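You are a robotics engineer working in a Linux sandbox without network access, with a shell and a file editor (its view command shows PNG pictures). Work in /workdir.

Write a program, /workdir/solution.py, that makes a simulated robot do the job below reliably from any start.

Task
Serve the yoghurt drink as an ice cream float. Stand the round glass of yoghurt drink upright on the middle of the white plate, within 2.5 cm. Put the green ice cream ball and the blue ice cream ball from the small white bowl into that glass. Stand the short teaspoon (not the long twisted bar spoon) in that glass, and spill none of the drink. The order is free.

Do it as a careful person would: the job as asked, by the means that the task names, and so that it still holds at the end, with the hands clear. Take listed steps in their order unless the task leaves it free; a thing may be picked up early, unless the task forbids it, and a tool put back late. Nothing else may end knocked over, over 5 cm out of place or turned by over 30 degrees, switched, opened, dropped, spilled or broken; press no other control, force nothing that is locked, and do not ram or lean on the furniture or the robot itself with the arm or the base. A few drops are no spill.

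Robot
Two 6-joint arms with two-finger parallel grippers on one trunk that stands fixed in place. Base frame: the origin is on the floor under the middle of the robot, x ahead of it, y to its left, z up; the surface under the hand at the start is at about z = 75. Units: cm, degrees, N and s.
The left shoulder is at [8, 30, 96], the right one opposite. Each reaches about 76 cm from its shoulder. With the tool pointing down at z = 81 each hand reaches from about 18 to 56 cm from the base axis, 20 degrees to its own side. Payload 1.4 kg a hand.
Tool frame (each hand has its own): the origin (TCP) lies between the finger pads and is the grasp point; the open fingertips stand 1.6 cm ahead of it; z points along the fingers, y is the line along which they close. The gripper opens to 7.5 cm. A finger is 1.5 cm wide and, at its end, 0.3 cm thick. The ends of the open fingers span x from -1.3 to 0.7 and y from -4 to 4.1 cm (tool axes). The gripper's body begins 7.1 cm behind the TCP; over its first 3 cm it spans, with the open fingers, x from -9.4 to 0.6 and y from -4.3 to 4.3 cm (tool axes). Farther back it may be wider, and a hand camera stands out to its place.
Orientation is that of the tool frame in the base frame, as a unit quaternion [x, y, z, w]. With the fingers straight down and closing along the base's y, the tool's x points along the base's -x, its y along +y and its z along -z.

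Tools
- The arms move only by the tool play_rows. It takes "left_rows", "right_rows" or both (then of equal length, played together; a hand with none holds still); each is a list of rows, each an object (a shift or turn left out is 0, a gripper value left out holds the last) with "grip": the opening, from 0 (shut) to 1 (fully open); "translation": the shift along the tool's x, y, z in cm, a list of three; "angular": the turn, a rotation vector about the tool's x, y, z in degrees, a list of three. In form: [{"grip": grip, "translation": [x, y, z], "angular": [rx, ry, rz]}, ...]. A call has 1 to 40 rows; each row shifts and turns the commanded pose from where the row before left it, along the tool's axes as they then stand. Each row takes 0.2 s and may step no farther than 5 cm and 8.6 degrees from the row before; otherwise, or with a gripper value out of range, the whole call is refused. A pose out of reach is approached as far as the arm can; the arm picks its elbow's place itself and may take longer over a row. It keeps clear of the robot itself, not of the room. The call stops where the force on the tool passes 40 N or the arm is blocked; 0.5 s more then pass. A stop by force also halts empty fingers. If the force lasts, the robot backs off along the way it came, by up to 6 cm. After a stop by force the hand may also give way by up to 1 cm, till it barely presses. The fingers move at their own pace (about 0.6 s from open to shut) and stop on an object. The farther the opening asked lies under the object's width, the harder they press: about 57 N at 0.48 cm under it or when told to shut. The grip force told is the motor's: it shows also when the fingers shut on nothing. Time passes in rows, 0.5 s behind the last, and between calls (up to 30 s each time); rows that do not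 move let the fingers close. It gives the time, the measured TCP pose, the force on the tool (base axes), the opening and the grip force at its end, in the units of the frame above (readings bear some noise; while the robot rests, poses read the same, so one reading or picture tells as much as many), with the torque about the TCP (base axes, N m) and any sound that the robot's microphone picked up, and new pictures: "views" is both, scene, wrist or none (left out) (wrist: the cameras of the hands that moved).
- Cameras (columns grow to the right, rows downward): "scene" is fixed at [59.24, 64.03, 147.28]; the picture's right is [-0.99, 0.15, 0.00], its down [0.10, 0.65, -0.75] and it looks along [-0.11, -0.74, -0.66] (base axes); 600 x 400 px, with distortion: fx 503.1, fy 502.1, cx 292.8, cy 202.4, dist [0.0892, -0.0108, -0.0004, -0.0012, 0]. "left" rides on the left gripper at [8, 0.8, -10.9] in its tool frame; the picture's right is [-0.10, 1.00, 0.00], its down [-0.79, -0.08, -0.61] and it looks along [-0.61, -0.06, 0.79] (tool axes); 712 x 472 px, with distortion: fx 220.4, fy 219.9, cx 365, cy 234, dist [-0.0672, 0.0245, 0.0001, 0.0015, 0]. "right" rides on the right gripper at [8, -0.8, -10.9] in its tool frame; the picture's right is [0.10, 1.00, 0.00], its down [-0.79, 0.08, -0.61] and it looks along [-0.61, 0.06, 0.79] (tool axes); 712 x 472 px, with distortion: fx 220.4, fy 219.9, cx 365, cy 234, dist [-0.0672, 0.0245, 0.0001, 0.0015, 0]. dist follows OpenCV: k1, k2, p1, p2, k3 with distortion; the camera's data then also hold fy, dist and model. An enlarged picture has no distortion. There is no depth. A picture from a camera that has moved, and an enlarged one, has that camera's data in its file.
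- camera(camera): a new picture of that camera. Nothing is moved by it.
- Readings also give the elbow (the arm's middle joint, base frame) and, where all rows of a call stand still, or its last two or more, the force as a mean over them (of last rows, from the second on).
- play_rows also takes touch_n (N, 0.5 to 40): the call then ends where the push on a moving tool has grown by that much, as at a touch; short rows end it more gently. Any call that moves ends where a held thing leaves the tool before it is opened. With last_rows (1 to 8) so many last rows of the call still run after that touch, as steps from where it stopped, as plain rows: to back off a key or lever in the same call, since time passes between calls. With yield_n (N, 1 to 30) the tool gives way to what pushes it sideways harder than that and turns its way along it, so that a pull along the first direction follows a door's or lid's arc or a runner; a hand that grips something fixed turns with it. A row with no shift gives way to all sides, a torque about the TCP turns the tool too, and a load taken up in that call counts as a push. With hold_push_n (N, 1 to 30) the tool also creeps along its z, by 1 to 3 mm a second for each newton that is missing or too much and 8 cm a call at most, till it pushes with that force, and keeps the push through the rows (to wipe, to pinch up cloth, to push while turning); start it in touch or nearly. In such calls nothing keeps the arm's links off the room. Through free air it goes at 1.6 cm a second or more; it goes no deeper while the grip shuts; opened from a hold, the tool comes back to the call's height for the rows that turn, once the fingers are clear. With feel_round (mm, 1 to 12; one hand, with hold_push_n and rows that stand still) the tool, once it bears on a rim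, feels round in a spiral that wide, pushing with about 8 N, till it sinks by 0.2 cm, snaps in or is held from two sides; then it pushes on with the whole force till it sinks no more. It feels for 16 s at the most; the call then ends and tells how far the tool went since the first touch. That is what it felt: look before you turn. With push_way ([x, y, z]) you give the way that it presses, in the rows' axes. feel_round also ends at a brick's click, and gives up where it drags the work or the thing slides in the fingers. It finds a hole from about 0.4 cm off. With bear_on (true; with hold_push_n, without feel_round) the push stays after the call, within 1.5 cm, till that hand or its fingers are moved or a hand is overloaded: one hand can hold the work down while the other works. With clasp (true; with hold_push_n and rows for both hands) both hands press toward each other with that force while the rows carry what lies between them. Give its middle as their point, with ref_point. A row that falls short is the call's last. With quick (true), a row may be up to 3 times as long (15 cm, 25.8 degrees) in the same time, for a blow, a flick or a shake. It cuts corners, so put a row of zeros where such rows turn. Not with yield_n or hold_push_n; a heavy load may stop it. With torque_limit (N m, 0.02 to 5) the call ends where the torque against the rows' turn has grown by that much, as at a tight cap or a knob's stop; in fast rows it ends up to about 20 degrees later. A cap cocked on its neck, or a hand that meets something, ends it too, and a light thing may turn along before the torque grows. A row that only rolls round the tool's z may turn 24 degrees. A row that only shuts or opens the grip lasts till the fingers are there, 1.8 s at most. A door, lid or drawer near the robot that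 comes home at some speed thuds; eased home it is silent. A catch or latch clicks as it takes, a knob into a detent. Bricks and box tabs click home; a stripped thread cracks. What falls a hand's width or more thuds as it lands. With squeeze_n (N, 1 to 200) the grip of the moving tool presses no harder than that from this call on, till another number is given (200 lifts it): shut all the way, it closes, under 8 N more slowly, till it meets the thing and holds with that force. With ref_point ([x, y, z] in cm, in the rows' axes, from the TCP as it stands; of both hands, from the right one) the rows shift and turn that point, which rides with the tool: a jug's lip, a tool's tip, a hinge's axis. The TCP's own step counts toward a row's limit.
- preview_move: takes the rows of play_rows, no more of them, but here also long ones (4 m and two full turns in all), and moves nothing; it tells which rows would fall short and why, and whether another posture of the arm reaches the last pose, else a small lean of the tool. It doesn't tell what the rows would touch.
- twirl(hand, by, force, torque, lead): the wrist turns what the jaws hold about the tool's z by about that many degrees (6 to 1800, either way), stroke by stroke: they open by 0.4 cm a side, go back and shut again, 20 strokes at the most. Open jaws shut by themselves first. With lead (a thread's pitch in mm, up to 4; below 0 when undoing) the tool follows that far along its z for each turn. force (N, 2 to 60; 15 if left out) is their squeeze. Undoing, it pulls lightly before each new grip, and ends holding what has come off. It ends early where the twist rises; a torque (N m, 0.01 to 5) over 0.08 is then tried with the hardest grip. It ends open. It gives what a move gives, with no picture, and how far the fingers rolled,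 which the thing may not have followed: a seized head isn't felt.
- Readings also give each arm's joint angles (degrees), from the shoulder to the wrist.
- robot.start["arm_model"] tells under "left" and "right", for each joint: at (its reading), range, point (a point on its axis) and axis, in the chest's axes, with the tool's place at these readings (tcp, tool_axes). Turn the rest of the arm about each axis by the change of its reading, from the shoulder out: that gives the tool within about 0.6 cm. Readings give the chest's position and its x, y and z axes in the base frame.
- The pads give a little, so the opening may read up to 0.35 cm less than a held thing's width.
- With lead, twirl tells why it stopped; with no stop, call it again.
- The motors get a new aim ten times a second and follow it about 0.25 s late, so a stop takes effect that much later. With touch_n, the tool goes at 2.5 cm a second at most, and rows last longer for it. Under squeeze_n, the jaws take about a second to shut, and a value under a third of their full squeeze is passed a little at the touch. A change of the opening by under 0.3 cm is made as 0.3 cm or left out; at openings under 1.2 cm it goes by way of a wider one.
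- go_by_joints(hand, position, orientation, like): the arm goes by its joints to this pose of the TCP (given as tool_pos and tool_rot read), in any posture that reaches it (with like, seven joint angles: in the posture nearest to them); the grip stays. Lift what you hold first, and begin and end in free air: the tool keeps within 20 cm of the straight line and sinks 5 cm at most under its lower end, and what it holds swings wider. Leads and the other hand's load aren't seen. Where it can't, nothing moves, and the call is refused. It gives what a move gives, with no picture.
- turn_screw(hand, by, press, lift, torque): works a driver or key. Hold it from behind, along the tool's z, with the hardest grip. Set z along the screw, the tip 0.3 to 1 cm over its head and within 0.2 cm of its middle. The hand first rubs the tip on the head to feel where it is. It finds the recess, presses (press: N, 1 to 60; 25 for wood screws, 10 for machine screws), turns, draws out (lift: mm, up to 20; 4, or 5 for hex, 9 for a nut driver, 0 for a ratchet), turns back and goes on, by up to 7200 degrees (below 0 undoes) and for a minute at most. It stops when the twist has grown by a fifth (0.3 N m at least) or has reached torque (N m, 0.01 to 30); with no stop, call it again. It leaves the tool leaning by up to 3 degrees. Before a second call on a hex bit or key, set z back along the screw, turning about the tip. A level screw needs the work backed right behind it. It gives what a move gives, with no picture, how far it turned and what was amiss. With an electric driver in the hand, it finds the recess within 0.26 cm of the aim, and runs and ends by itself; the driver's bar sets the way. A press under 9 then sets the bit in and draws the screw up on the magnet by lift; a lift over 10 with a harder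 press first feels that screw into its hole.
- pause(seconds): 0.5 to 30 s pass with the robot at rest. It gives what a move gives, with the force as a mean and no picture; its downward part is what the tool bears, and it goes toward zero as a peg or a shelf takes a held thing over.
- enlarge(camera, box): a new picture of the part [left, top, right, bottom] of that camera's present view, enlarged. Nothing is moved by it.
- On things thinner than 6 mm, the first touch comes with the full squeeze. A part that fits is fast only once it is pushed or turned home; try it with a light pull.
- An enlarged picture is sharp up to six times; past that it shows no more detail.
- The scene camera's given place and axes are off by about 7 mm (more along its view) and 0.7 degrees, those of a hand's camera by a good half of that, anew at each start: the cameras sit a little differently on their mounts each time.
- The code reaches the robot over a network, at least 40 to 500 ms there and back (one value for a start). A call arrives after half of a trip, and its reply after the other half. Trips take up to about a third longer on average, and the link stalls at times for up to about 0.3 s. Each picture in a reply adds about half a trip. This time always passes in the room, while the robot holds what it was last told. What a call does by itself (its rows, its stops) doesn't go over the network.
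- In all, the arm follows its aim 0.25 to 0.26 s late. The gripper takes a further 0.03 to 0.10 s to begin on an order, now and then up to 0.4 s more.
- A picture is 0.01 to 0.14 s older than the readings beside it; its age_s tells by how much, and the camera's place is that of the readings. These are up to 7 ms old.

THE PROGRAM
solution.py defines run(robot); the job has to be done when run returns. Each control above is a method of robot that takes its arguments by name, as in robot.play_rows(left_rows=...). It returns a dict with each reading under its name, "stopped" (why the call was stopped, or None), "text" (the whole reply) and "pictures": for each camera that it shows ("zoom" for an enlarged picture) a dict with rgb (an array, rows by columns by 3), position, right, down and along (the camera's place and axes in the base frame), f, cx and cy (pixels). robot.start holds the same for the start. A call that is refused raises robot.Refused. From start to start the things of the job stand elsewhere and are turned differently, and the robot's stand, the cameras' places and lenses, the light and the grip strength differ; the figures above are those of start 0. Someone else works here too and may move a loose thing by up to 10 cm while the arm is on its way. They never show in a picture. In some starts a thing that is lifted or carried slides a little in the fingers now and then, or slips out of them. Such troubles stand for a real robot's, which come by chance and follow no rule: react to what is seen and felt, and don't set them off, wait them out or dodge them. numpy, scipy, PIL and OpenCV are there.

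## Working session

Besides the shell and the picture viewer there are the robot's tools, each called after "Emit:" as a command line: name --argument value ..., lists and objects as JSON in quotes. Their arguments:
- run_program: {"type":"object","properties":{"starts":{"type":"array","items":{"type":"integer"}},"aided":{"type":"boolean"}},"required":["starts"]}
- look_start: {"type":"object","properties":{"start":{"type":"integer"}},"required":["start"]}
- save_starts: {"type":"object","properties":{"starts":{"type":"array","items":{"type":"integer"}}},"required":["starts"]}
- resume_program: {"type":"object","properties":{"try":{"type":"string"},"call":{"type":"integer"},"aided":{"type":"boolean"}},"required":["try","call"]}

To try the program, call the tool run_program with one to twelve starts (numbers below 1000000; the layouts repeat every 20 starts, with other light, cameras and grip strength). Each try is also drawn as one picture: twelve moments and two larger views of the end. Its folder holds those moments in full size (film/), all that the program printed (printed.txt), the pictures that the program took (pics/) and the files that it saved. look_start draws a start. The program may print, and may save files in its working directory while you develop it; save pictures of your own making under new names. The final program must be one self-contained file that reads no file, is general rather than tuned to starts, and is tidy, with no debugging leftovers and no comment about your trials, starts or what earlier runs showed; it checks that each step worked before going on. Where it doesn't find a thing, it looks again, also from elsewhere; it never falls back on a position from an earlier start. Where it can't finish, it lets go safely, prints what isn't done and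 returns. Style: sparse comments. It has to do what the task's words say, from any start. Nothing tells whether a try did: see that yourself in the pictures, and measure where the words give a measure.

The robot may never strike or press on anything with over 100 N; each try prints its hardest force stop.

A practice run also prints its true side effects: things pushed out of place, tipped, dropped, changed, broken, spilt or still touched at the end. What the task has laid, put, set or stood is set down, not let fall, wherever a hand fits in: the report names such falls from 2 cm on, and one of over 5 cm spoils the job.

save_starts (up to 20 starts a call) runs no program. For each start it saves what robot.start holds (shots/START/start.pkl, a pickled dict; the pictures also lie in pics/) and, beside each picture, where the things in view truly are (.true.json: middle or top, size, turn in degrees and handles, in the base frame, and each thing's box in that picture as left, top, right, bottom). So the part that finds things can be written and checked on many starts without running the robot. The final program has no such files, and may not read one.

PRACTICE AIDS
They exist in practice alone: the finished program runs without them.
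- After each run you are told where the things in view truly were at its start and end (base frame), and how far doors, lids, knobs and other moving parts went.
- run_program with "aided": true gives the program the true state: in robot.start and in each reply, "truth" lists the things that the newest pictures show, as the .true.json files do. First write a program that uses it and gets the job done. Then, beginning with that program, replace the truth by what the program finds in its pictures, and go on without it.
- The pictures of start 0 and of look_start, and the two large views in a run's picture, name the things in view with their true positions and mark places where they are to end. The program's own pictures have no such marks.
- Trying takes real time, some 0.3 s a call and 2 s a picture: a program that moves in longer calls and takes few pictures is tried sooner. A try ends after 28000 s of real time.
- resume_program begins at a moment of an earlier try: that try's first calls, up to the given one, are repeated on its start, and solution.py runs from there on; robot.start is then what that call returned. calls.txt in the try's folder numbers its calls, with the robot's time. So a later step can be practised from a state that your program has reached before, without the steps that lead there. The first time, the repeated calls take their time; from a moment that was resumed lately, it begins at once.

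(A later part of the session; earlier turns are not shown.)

Emit:
run_program --starts '[0,1,7,9,11,15,16,19,4,3,6,2]' --aided true

```text
start 0: the program ran to its end; ended at 271 s after 153 calls; force stops 0; side effects: none; picture: runs/011_start0/film.png
truly, at the start (base frame, cm): round glass middle [70.2, -5.9, 79.6], turned -90.0 degrees; side plate middle [34.6, 2.8, 76.0], turned 99.0 degrees; green ice cream ball middle [33.0, -26.0, 76.7], turned -90.0 degrees; blue ice cream ball middle [35.0, -22.0, 76.7], turned -90.0 degrees; teaspoon middle [36.2, 20.2, 75.7], turned 24.0 degrees; mug middle [42.0, 34.5, 79.7], turned 110.0 degrees; small bowl middle [34.0, -24.0, 77.3], turned -90.0 degrees; tall glass middle [44.0, 45.0, 82.5], turned -90.0 degrees; paper straw middle [42.3, 53.1, 85.8], turned -84.0 degrees; paper straw middle [43.5, 53.5, 85.8], turned -50.0 degrees; paper straw middle [44.3, 54.1, 85.8], turned -37.0 degrees; paper straw middle [44.7, 54.8, 85.8], turned -26.0 degrees; paper straw middle [39.5, 58.0, 85.8], turned 145.0 degrees; paper straw middle [45.0, 55.7, 85.8], turned -14.0 degrees; paper straw middle [40.2, 58.6, 85.8], turned 134.0 degrees; opened yoghurt bottle middle [56.5, 25.0, 79.9], turned 80.0 degrees
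truly, at the end (base frame, cm): round glass middle [34.6, 2.7, 80.2], turned -64.0 degrees; side plate middle [34.6, 2.8, 76.0], turned 99.0 degrees; green ice cream ball middle [36.9, 2.0, 78.6], turned 78.0 degrees; teaspoon middle [35.1, 2.0, 82.0], turned 113.0 degrees; bar spoon middle [38.0, -50.0, 75.4], turned -90.0 degrees; mug middle [42.0, 34.5, 79.7], turned 110.0 degrees; small bowl middle [34.0, -24.0, 77.3], turned -90.0 degrees; window handle middle [9.6, -79.9, 128.7], turned to 0.0 degrees (shut 0.0, open 90.0)
truly, parts that move: syrup pump slides from 0 (shut) to 13 (open) mm: -0 at the start, -0 to -0 on the way, -0 at the end; cold key of the frother slides from 0 (shut) to 2 (open) mm: -0 at the start, -0 to -0 on the way, -0 at the end; window handle turns from 0 (shut) to 90 (open) degrees: 0 at the start, 0 to 0 on the way, 0 at the end
[153 271s] spent {'play_rows': (112, 1121), 'camera': (41, 123)} 1287

start 1: the program ran to its end; ended at 301 s after 190 calls; force stops 0; side effects: none; picture: runs/011_start1/film.png
truly, at the start (base frame, cm): round glass middle [70.2, -10.9, 79.6], turned -90.0 degrees; side plate middle [39.3, -7.4, 76.0], turned 88.0 degrees; green ice cream ball middle [33.0, -31.0, 76.7], turned -90.0 degrees; blue ice cream ball middle [35.0, -27.0, 76.7], turned -90.0 degrees; teaspoon middle [40.9, 9.7, 75.7], turned -74.0 degrees; glass top [70.2, -10.9, 75.4], turned -90.0 degrees; mug middle [42.0, 29.5, 79.7], turned 110.0 degrees; paper straw middle [42.3, 48.1, 85.8], turned -84.0 degrees; tall glass middle [44.0, 40.0, 82.5], turned -90.0 degrees; paper straw middle [43.5, 48.5, 85.8], turned -50.0 degrees; paper straw middle [44.3, 49.1, 85.8], turned -37.0 degrees; small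 bowl middle [34.0, -29.0, 77.3], turned -90.0 degrees; paper straw middle [44.7, 49.8, 85.8], turned -26.0 degrees; paper straw middle [39.5, 53.0, 85.8], turned 145.0 degrees; paper straw middle [45.0, 50.7, 85.8], turned -14.0 degrees; paper straw middle [40.2, 53.6, 85.8], turned 134.0 degrees
truly, at the end (base frame, cm): round glass middle [38.8, -7.3, 80.2], turned -73.0 degrees; side plate middle [39.3, -7.4, 76.0], turned 88.0 degrees; teaspoon middle [39.3, -8.0, 82.0], turned 131.0 degrees; glass top [38.8, -7.3, 76.0], turned -73.0 degrees; paper straw middle [39.5, 53.0, 85.8], turned 145.0 degrees; paper straw middle [40.2, 53.6, 85.8], turned 134.0 degrees; paper straw middle [42.3, 48.1, 85.8], turned -84.0 degrees; paper straw middle [43.5, 48.5, 85.8], turned -50.0 degrees; paper straw middle [44.2, 53.2, 85.8], turned 48.0 degrees; paper straw middle [44.3, 49.1, 85.8], turned -37.0 degrees; paper straw middle [44.7, 49.8, 85.8], turned -26.0 degrees; paper straw middle [45.0, 50.7, 85.8], turned -14.0 degrees; pint glass middle [42.0, 51.1, 82.5], turned -90.0 degrees; bar spoon middle [38.0, -55.0, 75.4], turned -90.0 degrees; tall glass middle [44.0, 40.0, 82.5], turned -90.0 degrees; small bowl middle [34.0, -29.0, 77.3], turned -90.0 degrees
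truly, parts that move: kitchen scale tare button slides from 0 (shut) to 2 (open) mm: -0 at the start, -0 to -0 on the way, -0 at the end; window handle turns from 0 (shut) to 90 (open) degrees: 0 at the start, 0 to 0 on the way, 0 at the end
trying again: the teaspoon was missed
trying again: the blue ball is out of reach
trying again: the blue ball is out of reach
trying again: the blue ball is out of reach
trying again: the blue ball is out of reach
trying again: the blue ball is out of reach
not done: the blue ball is not seen in the glass
[190 301s] spent {'play_rows': (136, 1299), 'camera': (54, 134)} 1488

start 7: the program ran to its end; ended at 371 s after 179 calls; force stops 0; side effects: ball green broken; picture: runs/011_start7/film.png
truly, at the start (base frame, cm): round glass middle [75.2, -5.9, 79.6], turned -90.0 degrees; side plate middle [41.7, -7.0, 76.0], turned 13.0 degrees; green ice cream ball middle [38.0, -26.0, 76.7], turned -90.0 degrees; blue ice cream ball middle [40.0, -22.0, 76.7], turned -90.0 degrees; teaspoon middle [43.7, 13.6, 75.7], turned -61.0 degrees; glass top [75.2, -5.9, 75.4], turned -90.0 degrees; small bowl middle [39.0, -24.0, 77.3], turned -90.0 degrees; mug middle [47.0, 34.5, 79.7], turned 110.0 degrees; tall glass middle [49.0, 45.0, 82.5], turned -90.0 degrees; paper straw middle [47.3, 53.1, 85.8], turned -84.0 degrees; paper straw middle [48.5, 53.5, 85.8], turned -50.0 degrees; paper straw middle [49.3, 54.1, 85.8], turned -37.0 degrees; paper straw middle [44.5, 58.0, 85.8], turned 145.0 degrees; paper straw middle [49.7, 54.8, 85.8], turned -26.0 degrees; paper straw middle [45.2, 58.6, 85.8], turned 134.0 degrees; paper straw middle [50.0, 55.7, 85.8], turned -14.0 degrees
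truly, at the end (base frame, cm): round glass middle [41.6, -6.7, 80.2], turned -79.0 degrees; side plate middle [41.7, -7.0, 76.0], turned 13.0 degrees; teaspoon middle [43.7, 13.6, 75.7], turned -61.0 degrees; glass top [41.6, -6.7, 76.0], turned -79.0 degrees; pint glass middle [47.0, 56.1, 82.5], turned -90.0 degrees; tall glass middle [49.0, 45.0, 82.5], turned -90.0 degrees; bar spoon middle [43.0, -50.0, 75.4], turned -90.0 degrees; mug middle [47.0, 34.5, 79.7], turned 110.0 degrees; small bowl middle [38.9, -24.0, 77.3], turned -90.0 degrees; milk carton middle [63.5, 55.0, 86.6], turned -78.0 degrees; kitchen scale middle [52.5, 69.5, 75.9], turned -90.0 degrees
trying again: the right arm fell short
the right arm fell short
trying again: the right arm fell short
the right arm fell short
trying again: the right arm fell short
the right arm fell short
trying again: the right arm fell short
the right arm fell short
trying again: the right arm fell short
trying again: the right arm fell short
the right arm fell short
not done: the teaspoon is not seen in the glass
[179 371s] spent {'play_rows': (126, 1322), 'camera': (42, 105), 'pause': (11, 70)} 1561

start 9: the program ran to its end; ended at 320 s after 186 calls; force stops 0; side effects: none; picture: runs/011_start9/film.png
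truly, at the start (base frame, cm): round glass middle [71.5, 34.9, 79.6], turned -45.0 degrees; side plate middle [46.5, 14.2, 76.0], turned -161.0 degrees; green ice cream ball middle [59.4, -5.7, 76.7], turned -45.0 degrees; blue ice cream ball middle [58.0, -1.4, 76.7], turned -45.0 degrees; teaspoon middle [24.7, 15.3, 75.7], turned -130.0 degrees; glass top [71.5, 34.9, 75.4], turned -45.0 degrees; mug middle [23.0, 43.5, 79.7], turned 155.0 degrees; opened yoghurt bottle middle [40.0, 47.0, 79.9], turned 125.0 degrees; small bowl middle [58.7, -3.5, 77.3], turned -45.0 degrees; tall glass middle [17.0, 52.3, 82.5], turned -45.0 degrees; paper straw middle [10.0, 56.8, 85.8], turned -39.0 degrees; foil lid of the white yoghurt bottle middle [65.0, 45.2, 84.6]; paper straw middle [10.6, 58.0, 85.8], turned -5.0 degrees; paper straw middle [10.7, 58.9, 85.8], turned 8.0 degrees
truly, at the end (base frame, cm): round glass middle [46.1, 14.5, 80.2], turned -68.0 degrees; side plate middle [46.5, 14.2, 76.0], turned -161.0 degrees; green ice cream ball middle [56.8, -1.5, 76.7], turned 31.0 degrees; blue ice cream ball middle [56.1, -3.7, 76.7], turned -176.0 degrees; teaspoon middle [46.1, 15.4, 82.0], turned -66.0 degrees; paper straw middle [10.6, 58.0, 85.8], turned -5.0 degrees; paper straw middle [10.0, 56.8, 85.8], turned -39.0 degrees; paper straw middle [10.7, 58.9, 85.8], turned 8.0 degrees; tall glass middle [17.0, 52.3, 82.5], turned -45.0 degrees; paper straw middle [9.0, 61.5, 85.8], turned 60.0 degrees; mug middle [23.0, 43.5, 79.7], turned 155.0 degrees; milk carton middle [20.2, 69.6, 86.6], turned -33.0 degrees; paper straw middle [7.7, 61.8, 85.8], turned 93.0 degrees; paper straw middle [4.6, 58.3, 85.8], turned -170.0 degrees; paper straw middle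 [4.6, 59.2, 85.8], turned 179.0 degrees; pint glass middle [7.7, 58.7, 82.5], turned -45.0 degrees
truly, parts that move: syrup pump slides from 0 (shut) to 13 (open) mm: -0 at the start, -0 to -0 on the way, -0 at the end
trying again: the green ball is not where it was
trying again: the green ball was missed
trying again: the green ball is out of reach
trying again: the green ball is out of reach
trying again: the green ball is out of reach
trying again: the green ball is out of reach
trying again: the blue ball is not where it was
trying again: the blue ball is not where it was
trying again: the blue ball is not where it was
trying again: the blue ball is not where it was
trying again: the blue ball is not where it was
trying again: the blue ball is not where it was
not done: the green ball is not seen in the glass
not done: the blue ball is not seen in the glass
[186 319s] spent {'play_rows': (132, 1468), 'camera': (54, 143)} 1687

start 11: the program ran to its end; ended at 249 s after 153 calls; force stops 0; side effects: none; picture: runs/011_start11/film.png
truly, at the start (base frame, cm): round glass middle [70.2, -10.9, 79.6], turned -90.0 degrees; side plate middle [34.0, -10.0, 76.0], turned -90.0 degrees; green ice cream ball middle [33.0, -31.0, 76.7], turned -90.0 degrees; blue ice cream ball middle [35.0, -27.0, 76.7], turned -90.0 degrees; teaspoon middle [21.8, -1.6, 75.7], turned -85.0 degrees; glass top [70.2, -10.9, 75.4], turned -90.0 degrees; small bowl middle [34.0, -29.0, 77.3], turned -90.0 degrees; mug middle [42.0, 29.5, 79.7], turned 110.0 degrees; paper straw middle [42.3, 48.1, 85.8], turned -84.0 degrees; tall glass middle [44.0, 40.0, 82.5], turned -90.0 degrees; paper straw middle [43.5, 48.5, 85.8], turned -50.0 degrees;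 paper straw middle [44.3, 49.1, 85.8], turned -37.0 degrees; paper straw middle [44.7, 49.8, 85.8], turned -26.0 degrees; paper straw middle [39.5, 53.0, 85.8], turned 145.0 degrees; paper straw middle [45.0, 50.7, 85.8], turned -14.0 degrees; paper straw middle [40.2, 53.6, 85.8], turned 134.0 degrees
truly, at the end (base frame, cm): round glass middle [33.5, -9.7, 80.2], turned -63.0 degrees; side plate middle [34.0, -10.0, 76.0], turned -90.0 degrees; teaspoon middle [26.2, 8.2, 75.7], turned -102.0 degrees; glass top [33.5, -9.7, 76.0], turned -63.0 degrees; bar spoon middle [38.0, -55.0, 75.4], turned -90.0 degrees; small bowl middle [34.0, -29.0, 77.3], turned -90.0 degrees
truly, parts that move: kitchen scale tare button slides from 0 (shut) to 2 (open) mm: -0 at the start, -0 to -0 on the way, -0 at the end
the teaspoon is not there yet: the left arm stopped: stopped in row 11 (left hand): the held thing left the tool; the commanded pose is now the measured one
[153 249s] spent {'play_rows': (111, 1009), 'camera': (41, 103), 'pause': (1, 7)} 1162

start 15: the program ran to its end; ended at 311 s after 189 calls; force stops 0; side effects: none; picture: runs/011_start15/film.png
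truly, at the start (base frame, cm): round glass middle [70.2, 4.1, 79.6], turned -90.0 degrees; side plate middle [37.6, 4.3, 76.0], turned 179.0 degrees; green ice cream ball middle [33.0, -16.0, 76.7], turned -90.0 degrees; blue ice cream ball middle [35.0, -12.0, 76.7], turned -90.0 degrees; teaspoon middle [29.4, 31.4, 75.7], turned 9.0 degrees; glass top [70.2, 4.1, 75.4], turned -90.0 degrees; small bowl middle [34.0, -14.0, 77.3], turned -90.0 degrees; mug middle [42.0, 44.5, 79.7], turned 110.0 degrees; bar spoon middle [38.0, -40.0, 75.4], turned -90.0 degrees
truly, at the end (base frame, cm): round glass middle [36.2, 5.3, 80.2], turned -96.0 degrees; side plate middle [37.6, 4.3, 76.0], turned 179.0 degrees; teaspoon middle [36.9, 4.6, 82.0], turned 166.0 degrees; glass top [36.2, 5.3, 76.0], turned -96.0 degrees; paper straw middle [42.3, 63.1, 85.8], turned -84.0 degrees; paper straw middle [39.5, 68.0, 85.8], turned 145.0 degrees; paper straw middle [43.5, 63.5, 85.8], turned -50.0 degrees; paper straw middle [40.2, 68.6, 85.8], turned 134.0 degrees; paper straw middle [44.3, 64.1, 85.8], turned -37.0 degrees; tall glass middle [44.0, 55.0, 82.5], turned -90.0 degrees; paper straw middle [44.7, 64.8, 85.8], turned -26.0 degrees; mug middle [42.0, 44.5, 79.7], turned 110.0 degrees; paper straw middle [45.0, 65.7, 85.8], turned -14.0 degrees; bar spoon middle [38.0, -40.0, 75.4], turned -90.0 degrees; pint glass middle [42.0, 66.1, 82.5], turned -90.0 degrees; window handle middle [9.6, -69.9, 128.7], turned to 0.0 degrees (shut 0.0, open 90.0)
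truly, parts that move: window handle turns from 0 (shut) to 90 (open) degrees: 0 at the start, 0 to 0 on the way, 0 at the end
[189 311s] spent {'play_rows': (142, 1555), 'camera': (47, 137)} 1738

start 16: the program ran to its end; ended at 341 s after 222 calls; force stops 0; side effects: none; picture: runs/011_start16/film.png
truly, at the start (base frame, cm): round glass middle [70.2, -0.9, 79.6], turned -90.0 degrees; side plate middle [41.2, 2.1, 76.0], turned -13.0 degrees; green ice cream ball middle [33.0, -21.0, 76.7], turned -90.0 degrees; blue ice cream ball middle [35.0, -17.0, 76.7], turned -90.0 degrees; teaspoon middle [27.1, 23.3, 75.7], turned 58.0 degrees; glass top [70.2, -0.9, 75.4], turned -90.0 degrees; small bowl middle [34.0, -19.0, 77.3], turned -90.0 degrees; mug middle [42.0, 39.5, 79.7], turned 110.0 degrees; bar spoon middle [38.0, -45.0, 75.4], turned -90.0 degrees; opened yoghurt bottle middle [56.5, 30.0, 79.9], turned 80.0 degrees
truly, at the end (base frame, cm): round glass middle [41.3, 2.4, 80.2], turned -75.0 degrees; side plate middle [41.2, 2.1, 76.0], turned -13.0 degrees; green ice cream ball middle [41.8, 1.3, 78.6], turned -116.0 degrees; blue ice cream ball middle [38.9, 2.9, 78.6], turned -106.0 degrees; teaspoon middle [41.8, 1.6, 82.0], turned 96.0 degrees; bar spoon middle [38.0, -45.0, 75.4], turned -90.0 degrees; mug middle [42.0, 39.5, 79.7], turned 110.0 degrees; small bowl middle [34.0, -19.0, 77.3], turned -90.0 degrees; opened yoghurt bottle middle [56.5, 30.0, 79.9], turned 80.0 degrees
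truly, parts that move: kitchen scale tare button slides from 0 (shut) to 2 (open) mm: -0 at the start, -0 to -0 on the way, -0 at the end; window handle turns from 0 (shut) to 90 (open) degrees: 0 at the start, 0 to 0 on the way, 0 at the end
the teaspoon is not there yet: the glass has moved
the teaspoon is not there yet: the glass has moved
[222 341s] spent {'play_rows': (169, 1845), 'camera': (53, 136)} 2035

start 19: the program ran to its end; ended at 369 s after 225 calls; force stops 0; side effects: none; picture: runs/011_start19/film.png
truly, at the start (base frame, cm): round glass middle [70.2, -5.9, 79.6], turned -90.0 degrees; side plate middle [25.7, -0.1, 76.0], turned -87.0 degrees; green ice cream ball middle [33.0, -26.0, 76.7], turned -90.0 degrees; blue ice cream ball middle [35.0, -22.0, 76.7], turned -90.0 degrees; teaspoon middle [46.3, 7.4, 75.7], turned -173.0 degrees; glass top [70.2, -5.9, 75.4], turned -90.0 degrees; small bowl middle [34.0, -24.0, 77.3], turned -90.0 degrees; mug middle [42.0, 34.5, 79.7], turned 110.0 degrees; tall glass middle [44.0, 45.0, 82.5], turned -90.0 degrees; opened yoghurt bottle middle [56.5, 25.0, 79.9], turned 80.0 degrees; paper straw middle [42.3, 53.1, 85.8], turned -84.0 degrees; paper straw middle [43.5, 53.5, 85.8], turned -50.0 degrees; paper straw middle [44.3, 54.1, 85.8], turned -37.0 degrees; paper straw middle [44.7, 54.8, 85.8], turned -26.0 degrees; paper straw middle [45.0, 55.7, 85.8], turned -14.0 degrees; paper straw middle [39.5, 58.0, 85.8], turned 145.0 degrees
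truly, at the end (base frame, cm): round glass middle [25.3, -0.3, 80.2], turned -7.0 degrees; side plate middle [25.7, -0.1, 76.0], turned -87.0 degrees; teaspoon middle [46.4, 8.0, 75.7], turned 170.0 degrees; glass top [25.3, -0.3, 76.0], turned -7.0 degrees; paper straw middle [39.5, 58.0, 85.8], turned 145.0 degrees; paper straw middle [40.2, 58.6, 85.8], turned 134.0 degrees; paper straw middle [42.3, 53.1, 85.8], turned -84.0 degrees; paper straw middle [43.5, 53.5, 85.8], turned -50.0 degrees; paper straw middle [44.3, 54.1, 85.8], turned -37.0 degrees; paper straw middle [44.7, 54.8, 85.8], turned -26.0 degrees; paper straw middle [45.0, 55.7, 85.8], turned -14.0 degrees; paper straw middle [44.8, 57.1, 85.8], turned 15.0 degrees; pint glass middle [42.0, 56.1, 82.5], turned -90.0 degrees; tall glass middle [44.0, 45.0, 82.5], turned -90.0 degrees; bar spoon middle [38.0, -50.0, 75.4], turned -90.0 degrees; mug middle [42.0, 34.5, 79.7], turned 110.0 degrees
truly, parts that move: window handle turns from 0 (shut) to 90 (open) degrees: 0 at the start, 0 to 0 on the way, 0 at the end; syrup pump slides from 0 (shut) to 13 (open) mm: -0 at the start, -0 to -0 on the way, -0 at the end
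the teaspoon is not there yet: the glass has moved
the teaspoon is not there yet: the glass has moved
the teaspoon is not there yet: the glass has moved
[225 369s] spent {'play_rows': (170, 1942), 'camera': (55, 150)} 2151

start 4: the program ran to its end; ended at 241 s after 160 calls; force stops 0; side effects: none; picture: runs/011_start4/film.png
truly, at the start (base frame, cm): round glass middle [70.2, -5.9, 79.6], turned -90.0 degrees; side plate middle [44.4, -6.0, 76.0], turned 84.0 degrees; green ice cream ball middle [33.0, -26.0, 76.7], turned -90.0 degrees; blue ice cream ball middle [35.0, -22.0, 76.7], turned -90.0 degrees; teaspoon middle [25.3, 13.3, 75.7], turned -161.0 degrees; glass top [70.2, -5.9, 75.4], turned -90.0 degrees; mug middle [42.0, 34.5, 79.7], turned 110.0 degrees; small bowl middle [34.0, -24.0, 77.3], turned -90.0 degrees; tall glass middle [44.0, 45.0, 82.5], turned -90.0 degrees; paper straw middle [42.2, 53.1, 85.8], turned -84.0 degrees; paper straw middle [43.5, 53.5, 85.8], turned -50.0 degrees; paper straw middle [44.2, 54.1, 85.8], turned -37.0 degrees; paper straw middle [44.7, 54.9, 85.8], turned -26.0 degrees; paper straw middle [39.5, 58.0, 85.8], turned 145.0 degrees; paper straw middle [45.0, 55.7, 85.8], turned -14.0 degrees; paper straw middle [40.2, 58.6, 85.8], turned 134.0 degrees
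truly, at the end (base frame, cm): round glass middle [44.2, -6.0, 80.2], turned -77.0 degrees; side plate middle [44.4, -6.0, 76.0], turned 84.0 degrees; green ice cream ball middle [43.6, -8.2, 78.6], turned 49.0 degrees; teaspoon middle [44.8, -6.5, 82.1], turned 158.0 degrees; glass top [44.2, -6.0, 76.0], turned -77.0 degrees; bar spoon middle [38.0, -50.0, 75.4], turned -90.0 degrees; small bowl middle [34.0, -24.0, 77.3], turned -90.0 degrees
truly, parts that move: window handle turns from 0 (shut) to 90 (open) degrees: 0 at the start, 0 to 0 on the way, 0 at the end
the glass is not there yet: it did not come to stand
[160 241s] spent {'play_rows': (119, 1216), 'camera': (41, 98)} 1356

start 3: the program ran to its end; ended at 348 s after 215 calls; force stops 2, the hardest at 40 N; side effects: none; picture: runs/011_start3/film.png
truly, at the start (base frame, cm): round glass middle [75.2, -5.9, 79.6], turned -90.0 degrees; side plate middle [37.0, -3.1, 76.0], turned -155.0 degrees; green ice cream ball middle [38.0, -26.0, 76.7], turned -90.0 degrees; blue ice cream ball middle [40.0, -22.0, 76.7], turned -90.0 degrees; teaspoon middle [33.9, 23.6, 75.7], turned -167.0 degrees; glass top [75.2, -5.9, 75.4], turned -90.0 degrees; small bowl middle [39.0, -24.0, 77.3], turned -90.0 degrees; mug middle [47.0, 34.5, 79.7], turned 110.0 degrees; opened yoghurt bottle middle [61.5, 25.0, 79.9], turned 80.0 degrees
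truly, at the end (base frame, cm): round glass middle [37.2, -2.9, 80.2], turned -73.0 degrees; side plate middle [37.0, -3.1, 76.0], turned -155.0 degrees; teaspoon middle [33.2, 24.3, 75.7], turned -161.0 degrees; paper straw middle [44.5, 58.0, 85.8], turned 145.0 degrees; paper straw middle [45.2, 58.6, 85.8], turned 134.0 degrees; paper straw middle [47.3, 53.1, 85.8], turned -84.0 degrees; paper straw middle [48.5, 53.5, 85.8], turned -50.0 degrees; paper straw middle [49.3, 54.1, 85.8], turned -37.0 degrees; paper straw middle [49.7, 54.8, 85.8], turned -26.0 degrees; paper straw middle [50.0, 55.7, 85.8], turned -14.0 degrees; pint glass middle [47.0, 56.1, 82.5], turned -90.0 degrees; bar spoon middle [43.0, -50.0, 75.4], turned -90.0 degrees; tall glass middle [49.0, 45.0, 82.5], turned -90.0 degrees; mug middle [47.5, 35.9, 79.7], turned 109.0 degrees; small bowl middle [38.9, -24.0, 77.3], turned -90.0 degrees; lid middle [63.5, 55.0, 98.1], turned -78.0 degrees
trying again: the teaspoon was missed
trying again: the teaspoon was missed
trying again: the left arm stopped: stopped in row 2 (left hand): the force on the tool passed its limit at 40 N (the readings are from after the stop); the commanded pose is now the measured one
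trying again: the left arm stopped: stopped in row 3 (left hand): the force on the tool passed its limit at 40 N (the readings are from after the stop); the commanded pose is now the measured one
trying again: the teaspoon was missed
trying again: the teaspoon was missed
not done: the teaspoon is not seen in the glass
[215 348s] spent {'play_rows': (157, 1327), 'camera': (56, 146), 'pause': (2, 13)} 1551

start 6: the program ran to its end; ended at 314 s after 192 calls; force stops 0; side effects: ball green broken; picture: runs/011_start6/film.png
truly, at the start (base frame, cm): round glass middle [70.2, 4.1, 79.6], turned -90.0 degrees; side plate middle [25.7, 3.1, 76.0], turned -83.0 degrees; green ice cream ball middle [33.0, -16.0, 76.7], turned -90.0 degrees; blue ice cream ball middle [35.0, -12.0, 76.7], turned -90.0 degrees; teaspoon middle [36.7, 25.5, 75.7], turned 106.0 degrees; glass top [70.2, 4.1, 75.4], turned -90.0 degrees; small bowl middle [34.0, -14.0, 77.3], turned -90.0 degrees; mug middle [42.0, 44.5, 79.7], turned 110.0 degrees; opened yoghurt bottle middle [56.5, 35.0, 79.9], turned 80.0 degrees; crumpled foil lid middle [60.1, 28.2, 75.3], turned -38.0 degrees; bar spoon middle [38.0, -40.0, 75.4], turned -90.0 degrees
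truly, at the end (base frame, cm): round glass middle [25.3, 2.4, 80.2], turned -112.0 degrees; side plate middle [25.7, 3.1, 76.0], turned -83.0 degrees; teaspoon middle [25.6, 1.7, 82.0], turned 113.0 degrees; tall glass middle [44.0, 55.0, 82.5], turned -90.0 degrees; mug middle [42.0, 44.5, 79.7], turned 110.0 degrees; pint glass middle [41.9, 66.1, 82.5], turned -90.0 degrees; bar spoon middle [38.0, -40.0, 75.4], turned -90.0 degrees; window handle middle [9.6, -69.9, 128.7], turned to 0.0 degrees (shut 0.0, open 90.0); milk carton middle [58.5, 65.0, 86.6], turned -78.0 degrees; opened yoghurt bottle middle [56.5, 35.0, 79.9], turned 80.0 degrees
truly, parts that move: window handle turns from 0 (shut) to 90 (open) degrees: 0 at the start, 0 to 0 on the way, 0 at the end; kitchen scale tare button slides from 0 (shut) to 2 (open) mm: -0 at the start, -0 to -0 on the way, -0 at the end
[192 314s] spent {'play_rows': (141, 2101), 'camera': (51, 145)} 2306

start 2: the program ran to its end; ended at 420 s after 204 calls; force stops 0; side effects: none; picture: runs/011_start2/film.png
truly, at the start (base frame, cm): round glass middle [70.2, -5.9, 79.6], turned -90.0 degrees; side plate middle [26.8, -4.8, 76.0], turned -89.0 degrees; green ice cream ball middle [33.0, -26.0, 76.7], turned -90.0 degrees; blue ice cream ball middle [35.0, -22.0, 76.7], turned -90.0 degrees; teaspoon middle [42.2, 17.7, 75.7], turned 167.0 degrees; glass top [70.2, -5.9, 75.4], turned -90.0 degrees; mug middle [42.0, 34.5, 79.7], turned 110.0 degrees; small bowl middle [34.0, -24.0, 77.3], turned -90.0 degrees; tall glass middle [44.0, 45.0, 82.5], turned -90.0 degrees; paper straw middle [42.3, 53.1, 85.8], turned -84.0 degrees; paper straw middle [43.5, 53.5, 85.8], turned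 -50.0 degrees; paper straw middle [44.3, 54.1, 85.8], turned -37.0 degrees; paper straw middle [44.7, 54.8, 85.8], turned -26.0 degrees; paper straw middle [39.5, 58.0, 85.8], turned 145.0 degrees; paper straw middle [45.0, 55.7, 85.8], turned -14.0 degrees; paper straw middle [40.2, 58.6, 85.8], turned 134.0 degrees
truly, at the end (base frame, cm): round glass middle [26.5, -4.4, 80.2], turned -33.0 degrees; side plate middle [26.8, -4.8, 76.0], turned -89.0 degrees; green ice cream ball middle [33.0, -26.0, 76.7], turned -90.0 degrees; teaspoon middle [44.7, 9.2, 75.7], turned 109.0 degrees; glass top [26.5, -4.4, 76.0], turned -33.0 degrees; paper straw middle [39.5, 58.0, 85.8], turned 145.0 degrees; paper straw middle [40.2, 58.6, 85.8], turned 134.0 degrees; paper straw middle [42.3, 53.1, 85.8], turned -84.0 degrees; paper straw middle [43.5, 53.5, 85.8], turned -50.0 degrees; paper straw middle [44.3, 54.1, 85.8], turned -37.0 degrees; paper straw middle [44.7, 54.8, 85.8], turned -26.0 degrees; paper straw middle [45.0, 55.7, 85.8], turned -14.0 degrees; pint glass middle [42.0, 56.1, 82.5], turned -90.0 degrees; tall glass middle [44.0, 45.0, 82.5], turned -90.0 degrees; bar spoon middle [38.0, -50.0, 75.4], turned -90.0 degrees; mug middle [42.0, 34.5, 79.7], turned 110.0 degrees
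truly, parts that move: syrup pump slides from 0 (shut) to 13 (open) mm: -0 at the start, -0 to -0 on the way, -0 at the end; cold key of the frother slides from 0 (shut) to 2 (open) mm: -0 at the start, -0 to -0 on the way, -0 at the end; window handle turns from 0 (shut) to 90 (open) degrees: 0 at the start, 0 to 0 on the way, 0 at the end
trying again: the green ball is not where it was
trying again: the green ball is not where it was
trying again: the green ball is not where it was
trying again: the green ball is not where it was
trying again: the green ball is not where it was
trying again: the green ball is not where it was
trying again: the teaspoon is not where it was
trying again: the teaspoon was missed
the teaspoon is not there yet: the right arm stopped: stopped in row 11 (right hand): the held thing left the tool; the commanded pose is now the measured one
not done: the green ball is not seen in the glass
[204 420s] spent {'play_rows': (143, 1824), 'camera': (60, 235), 'pause': (1, 7)} 2132
```

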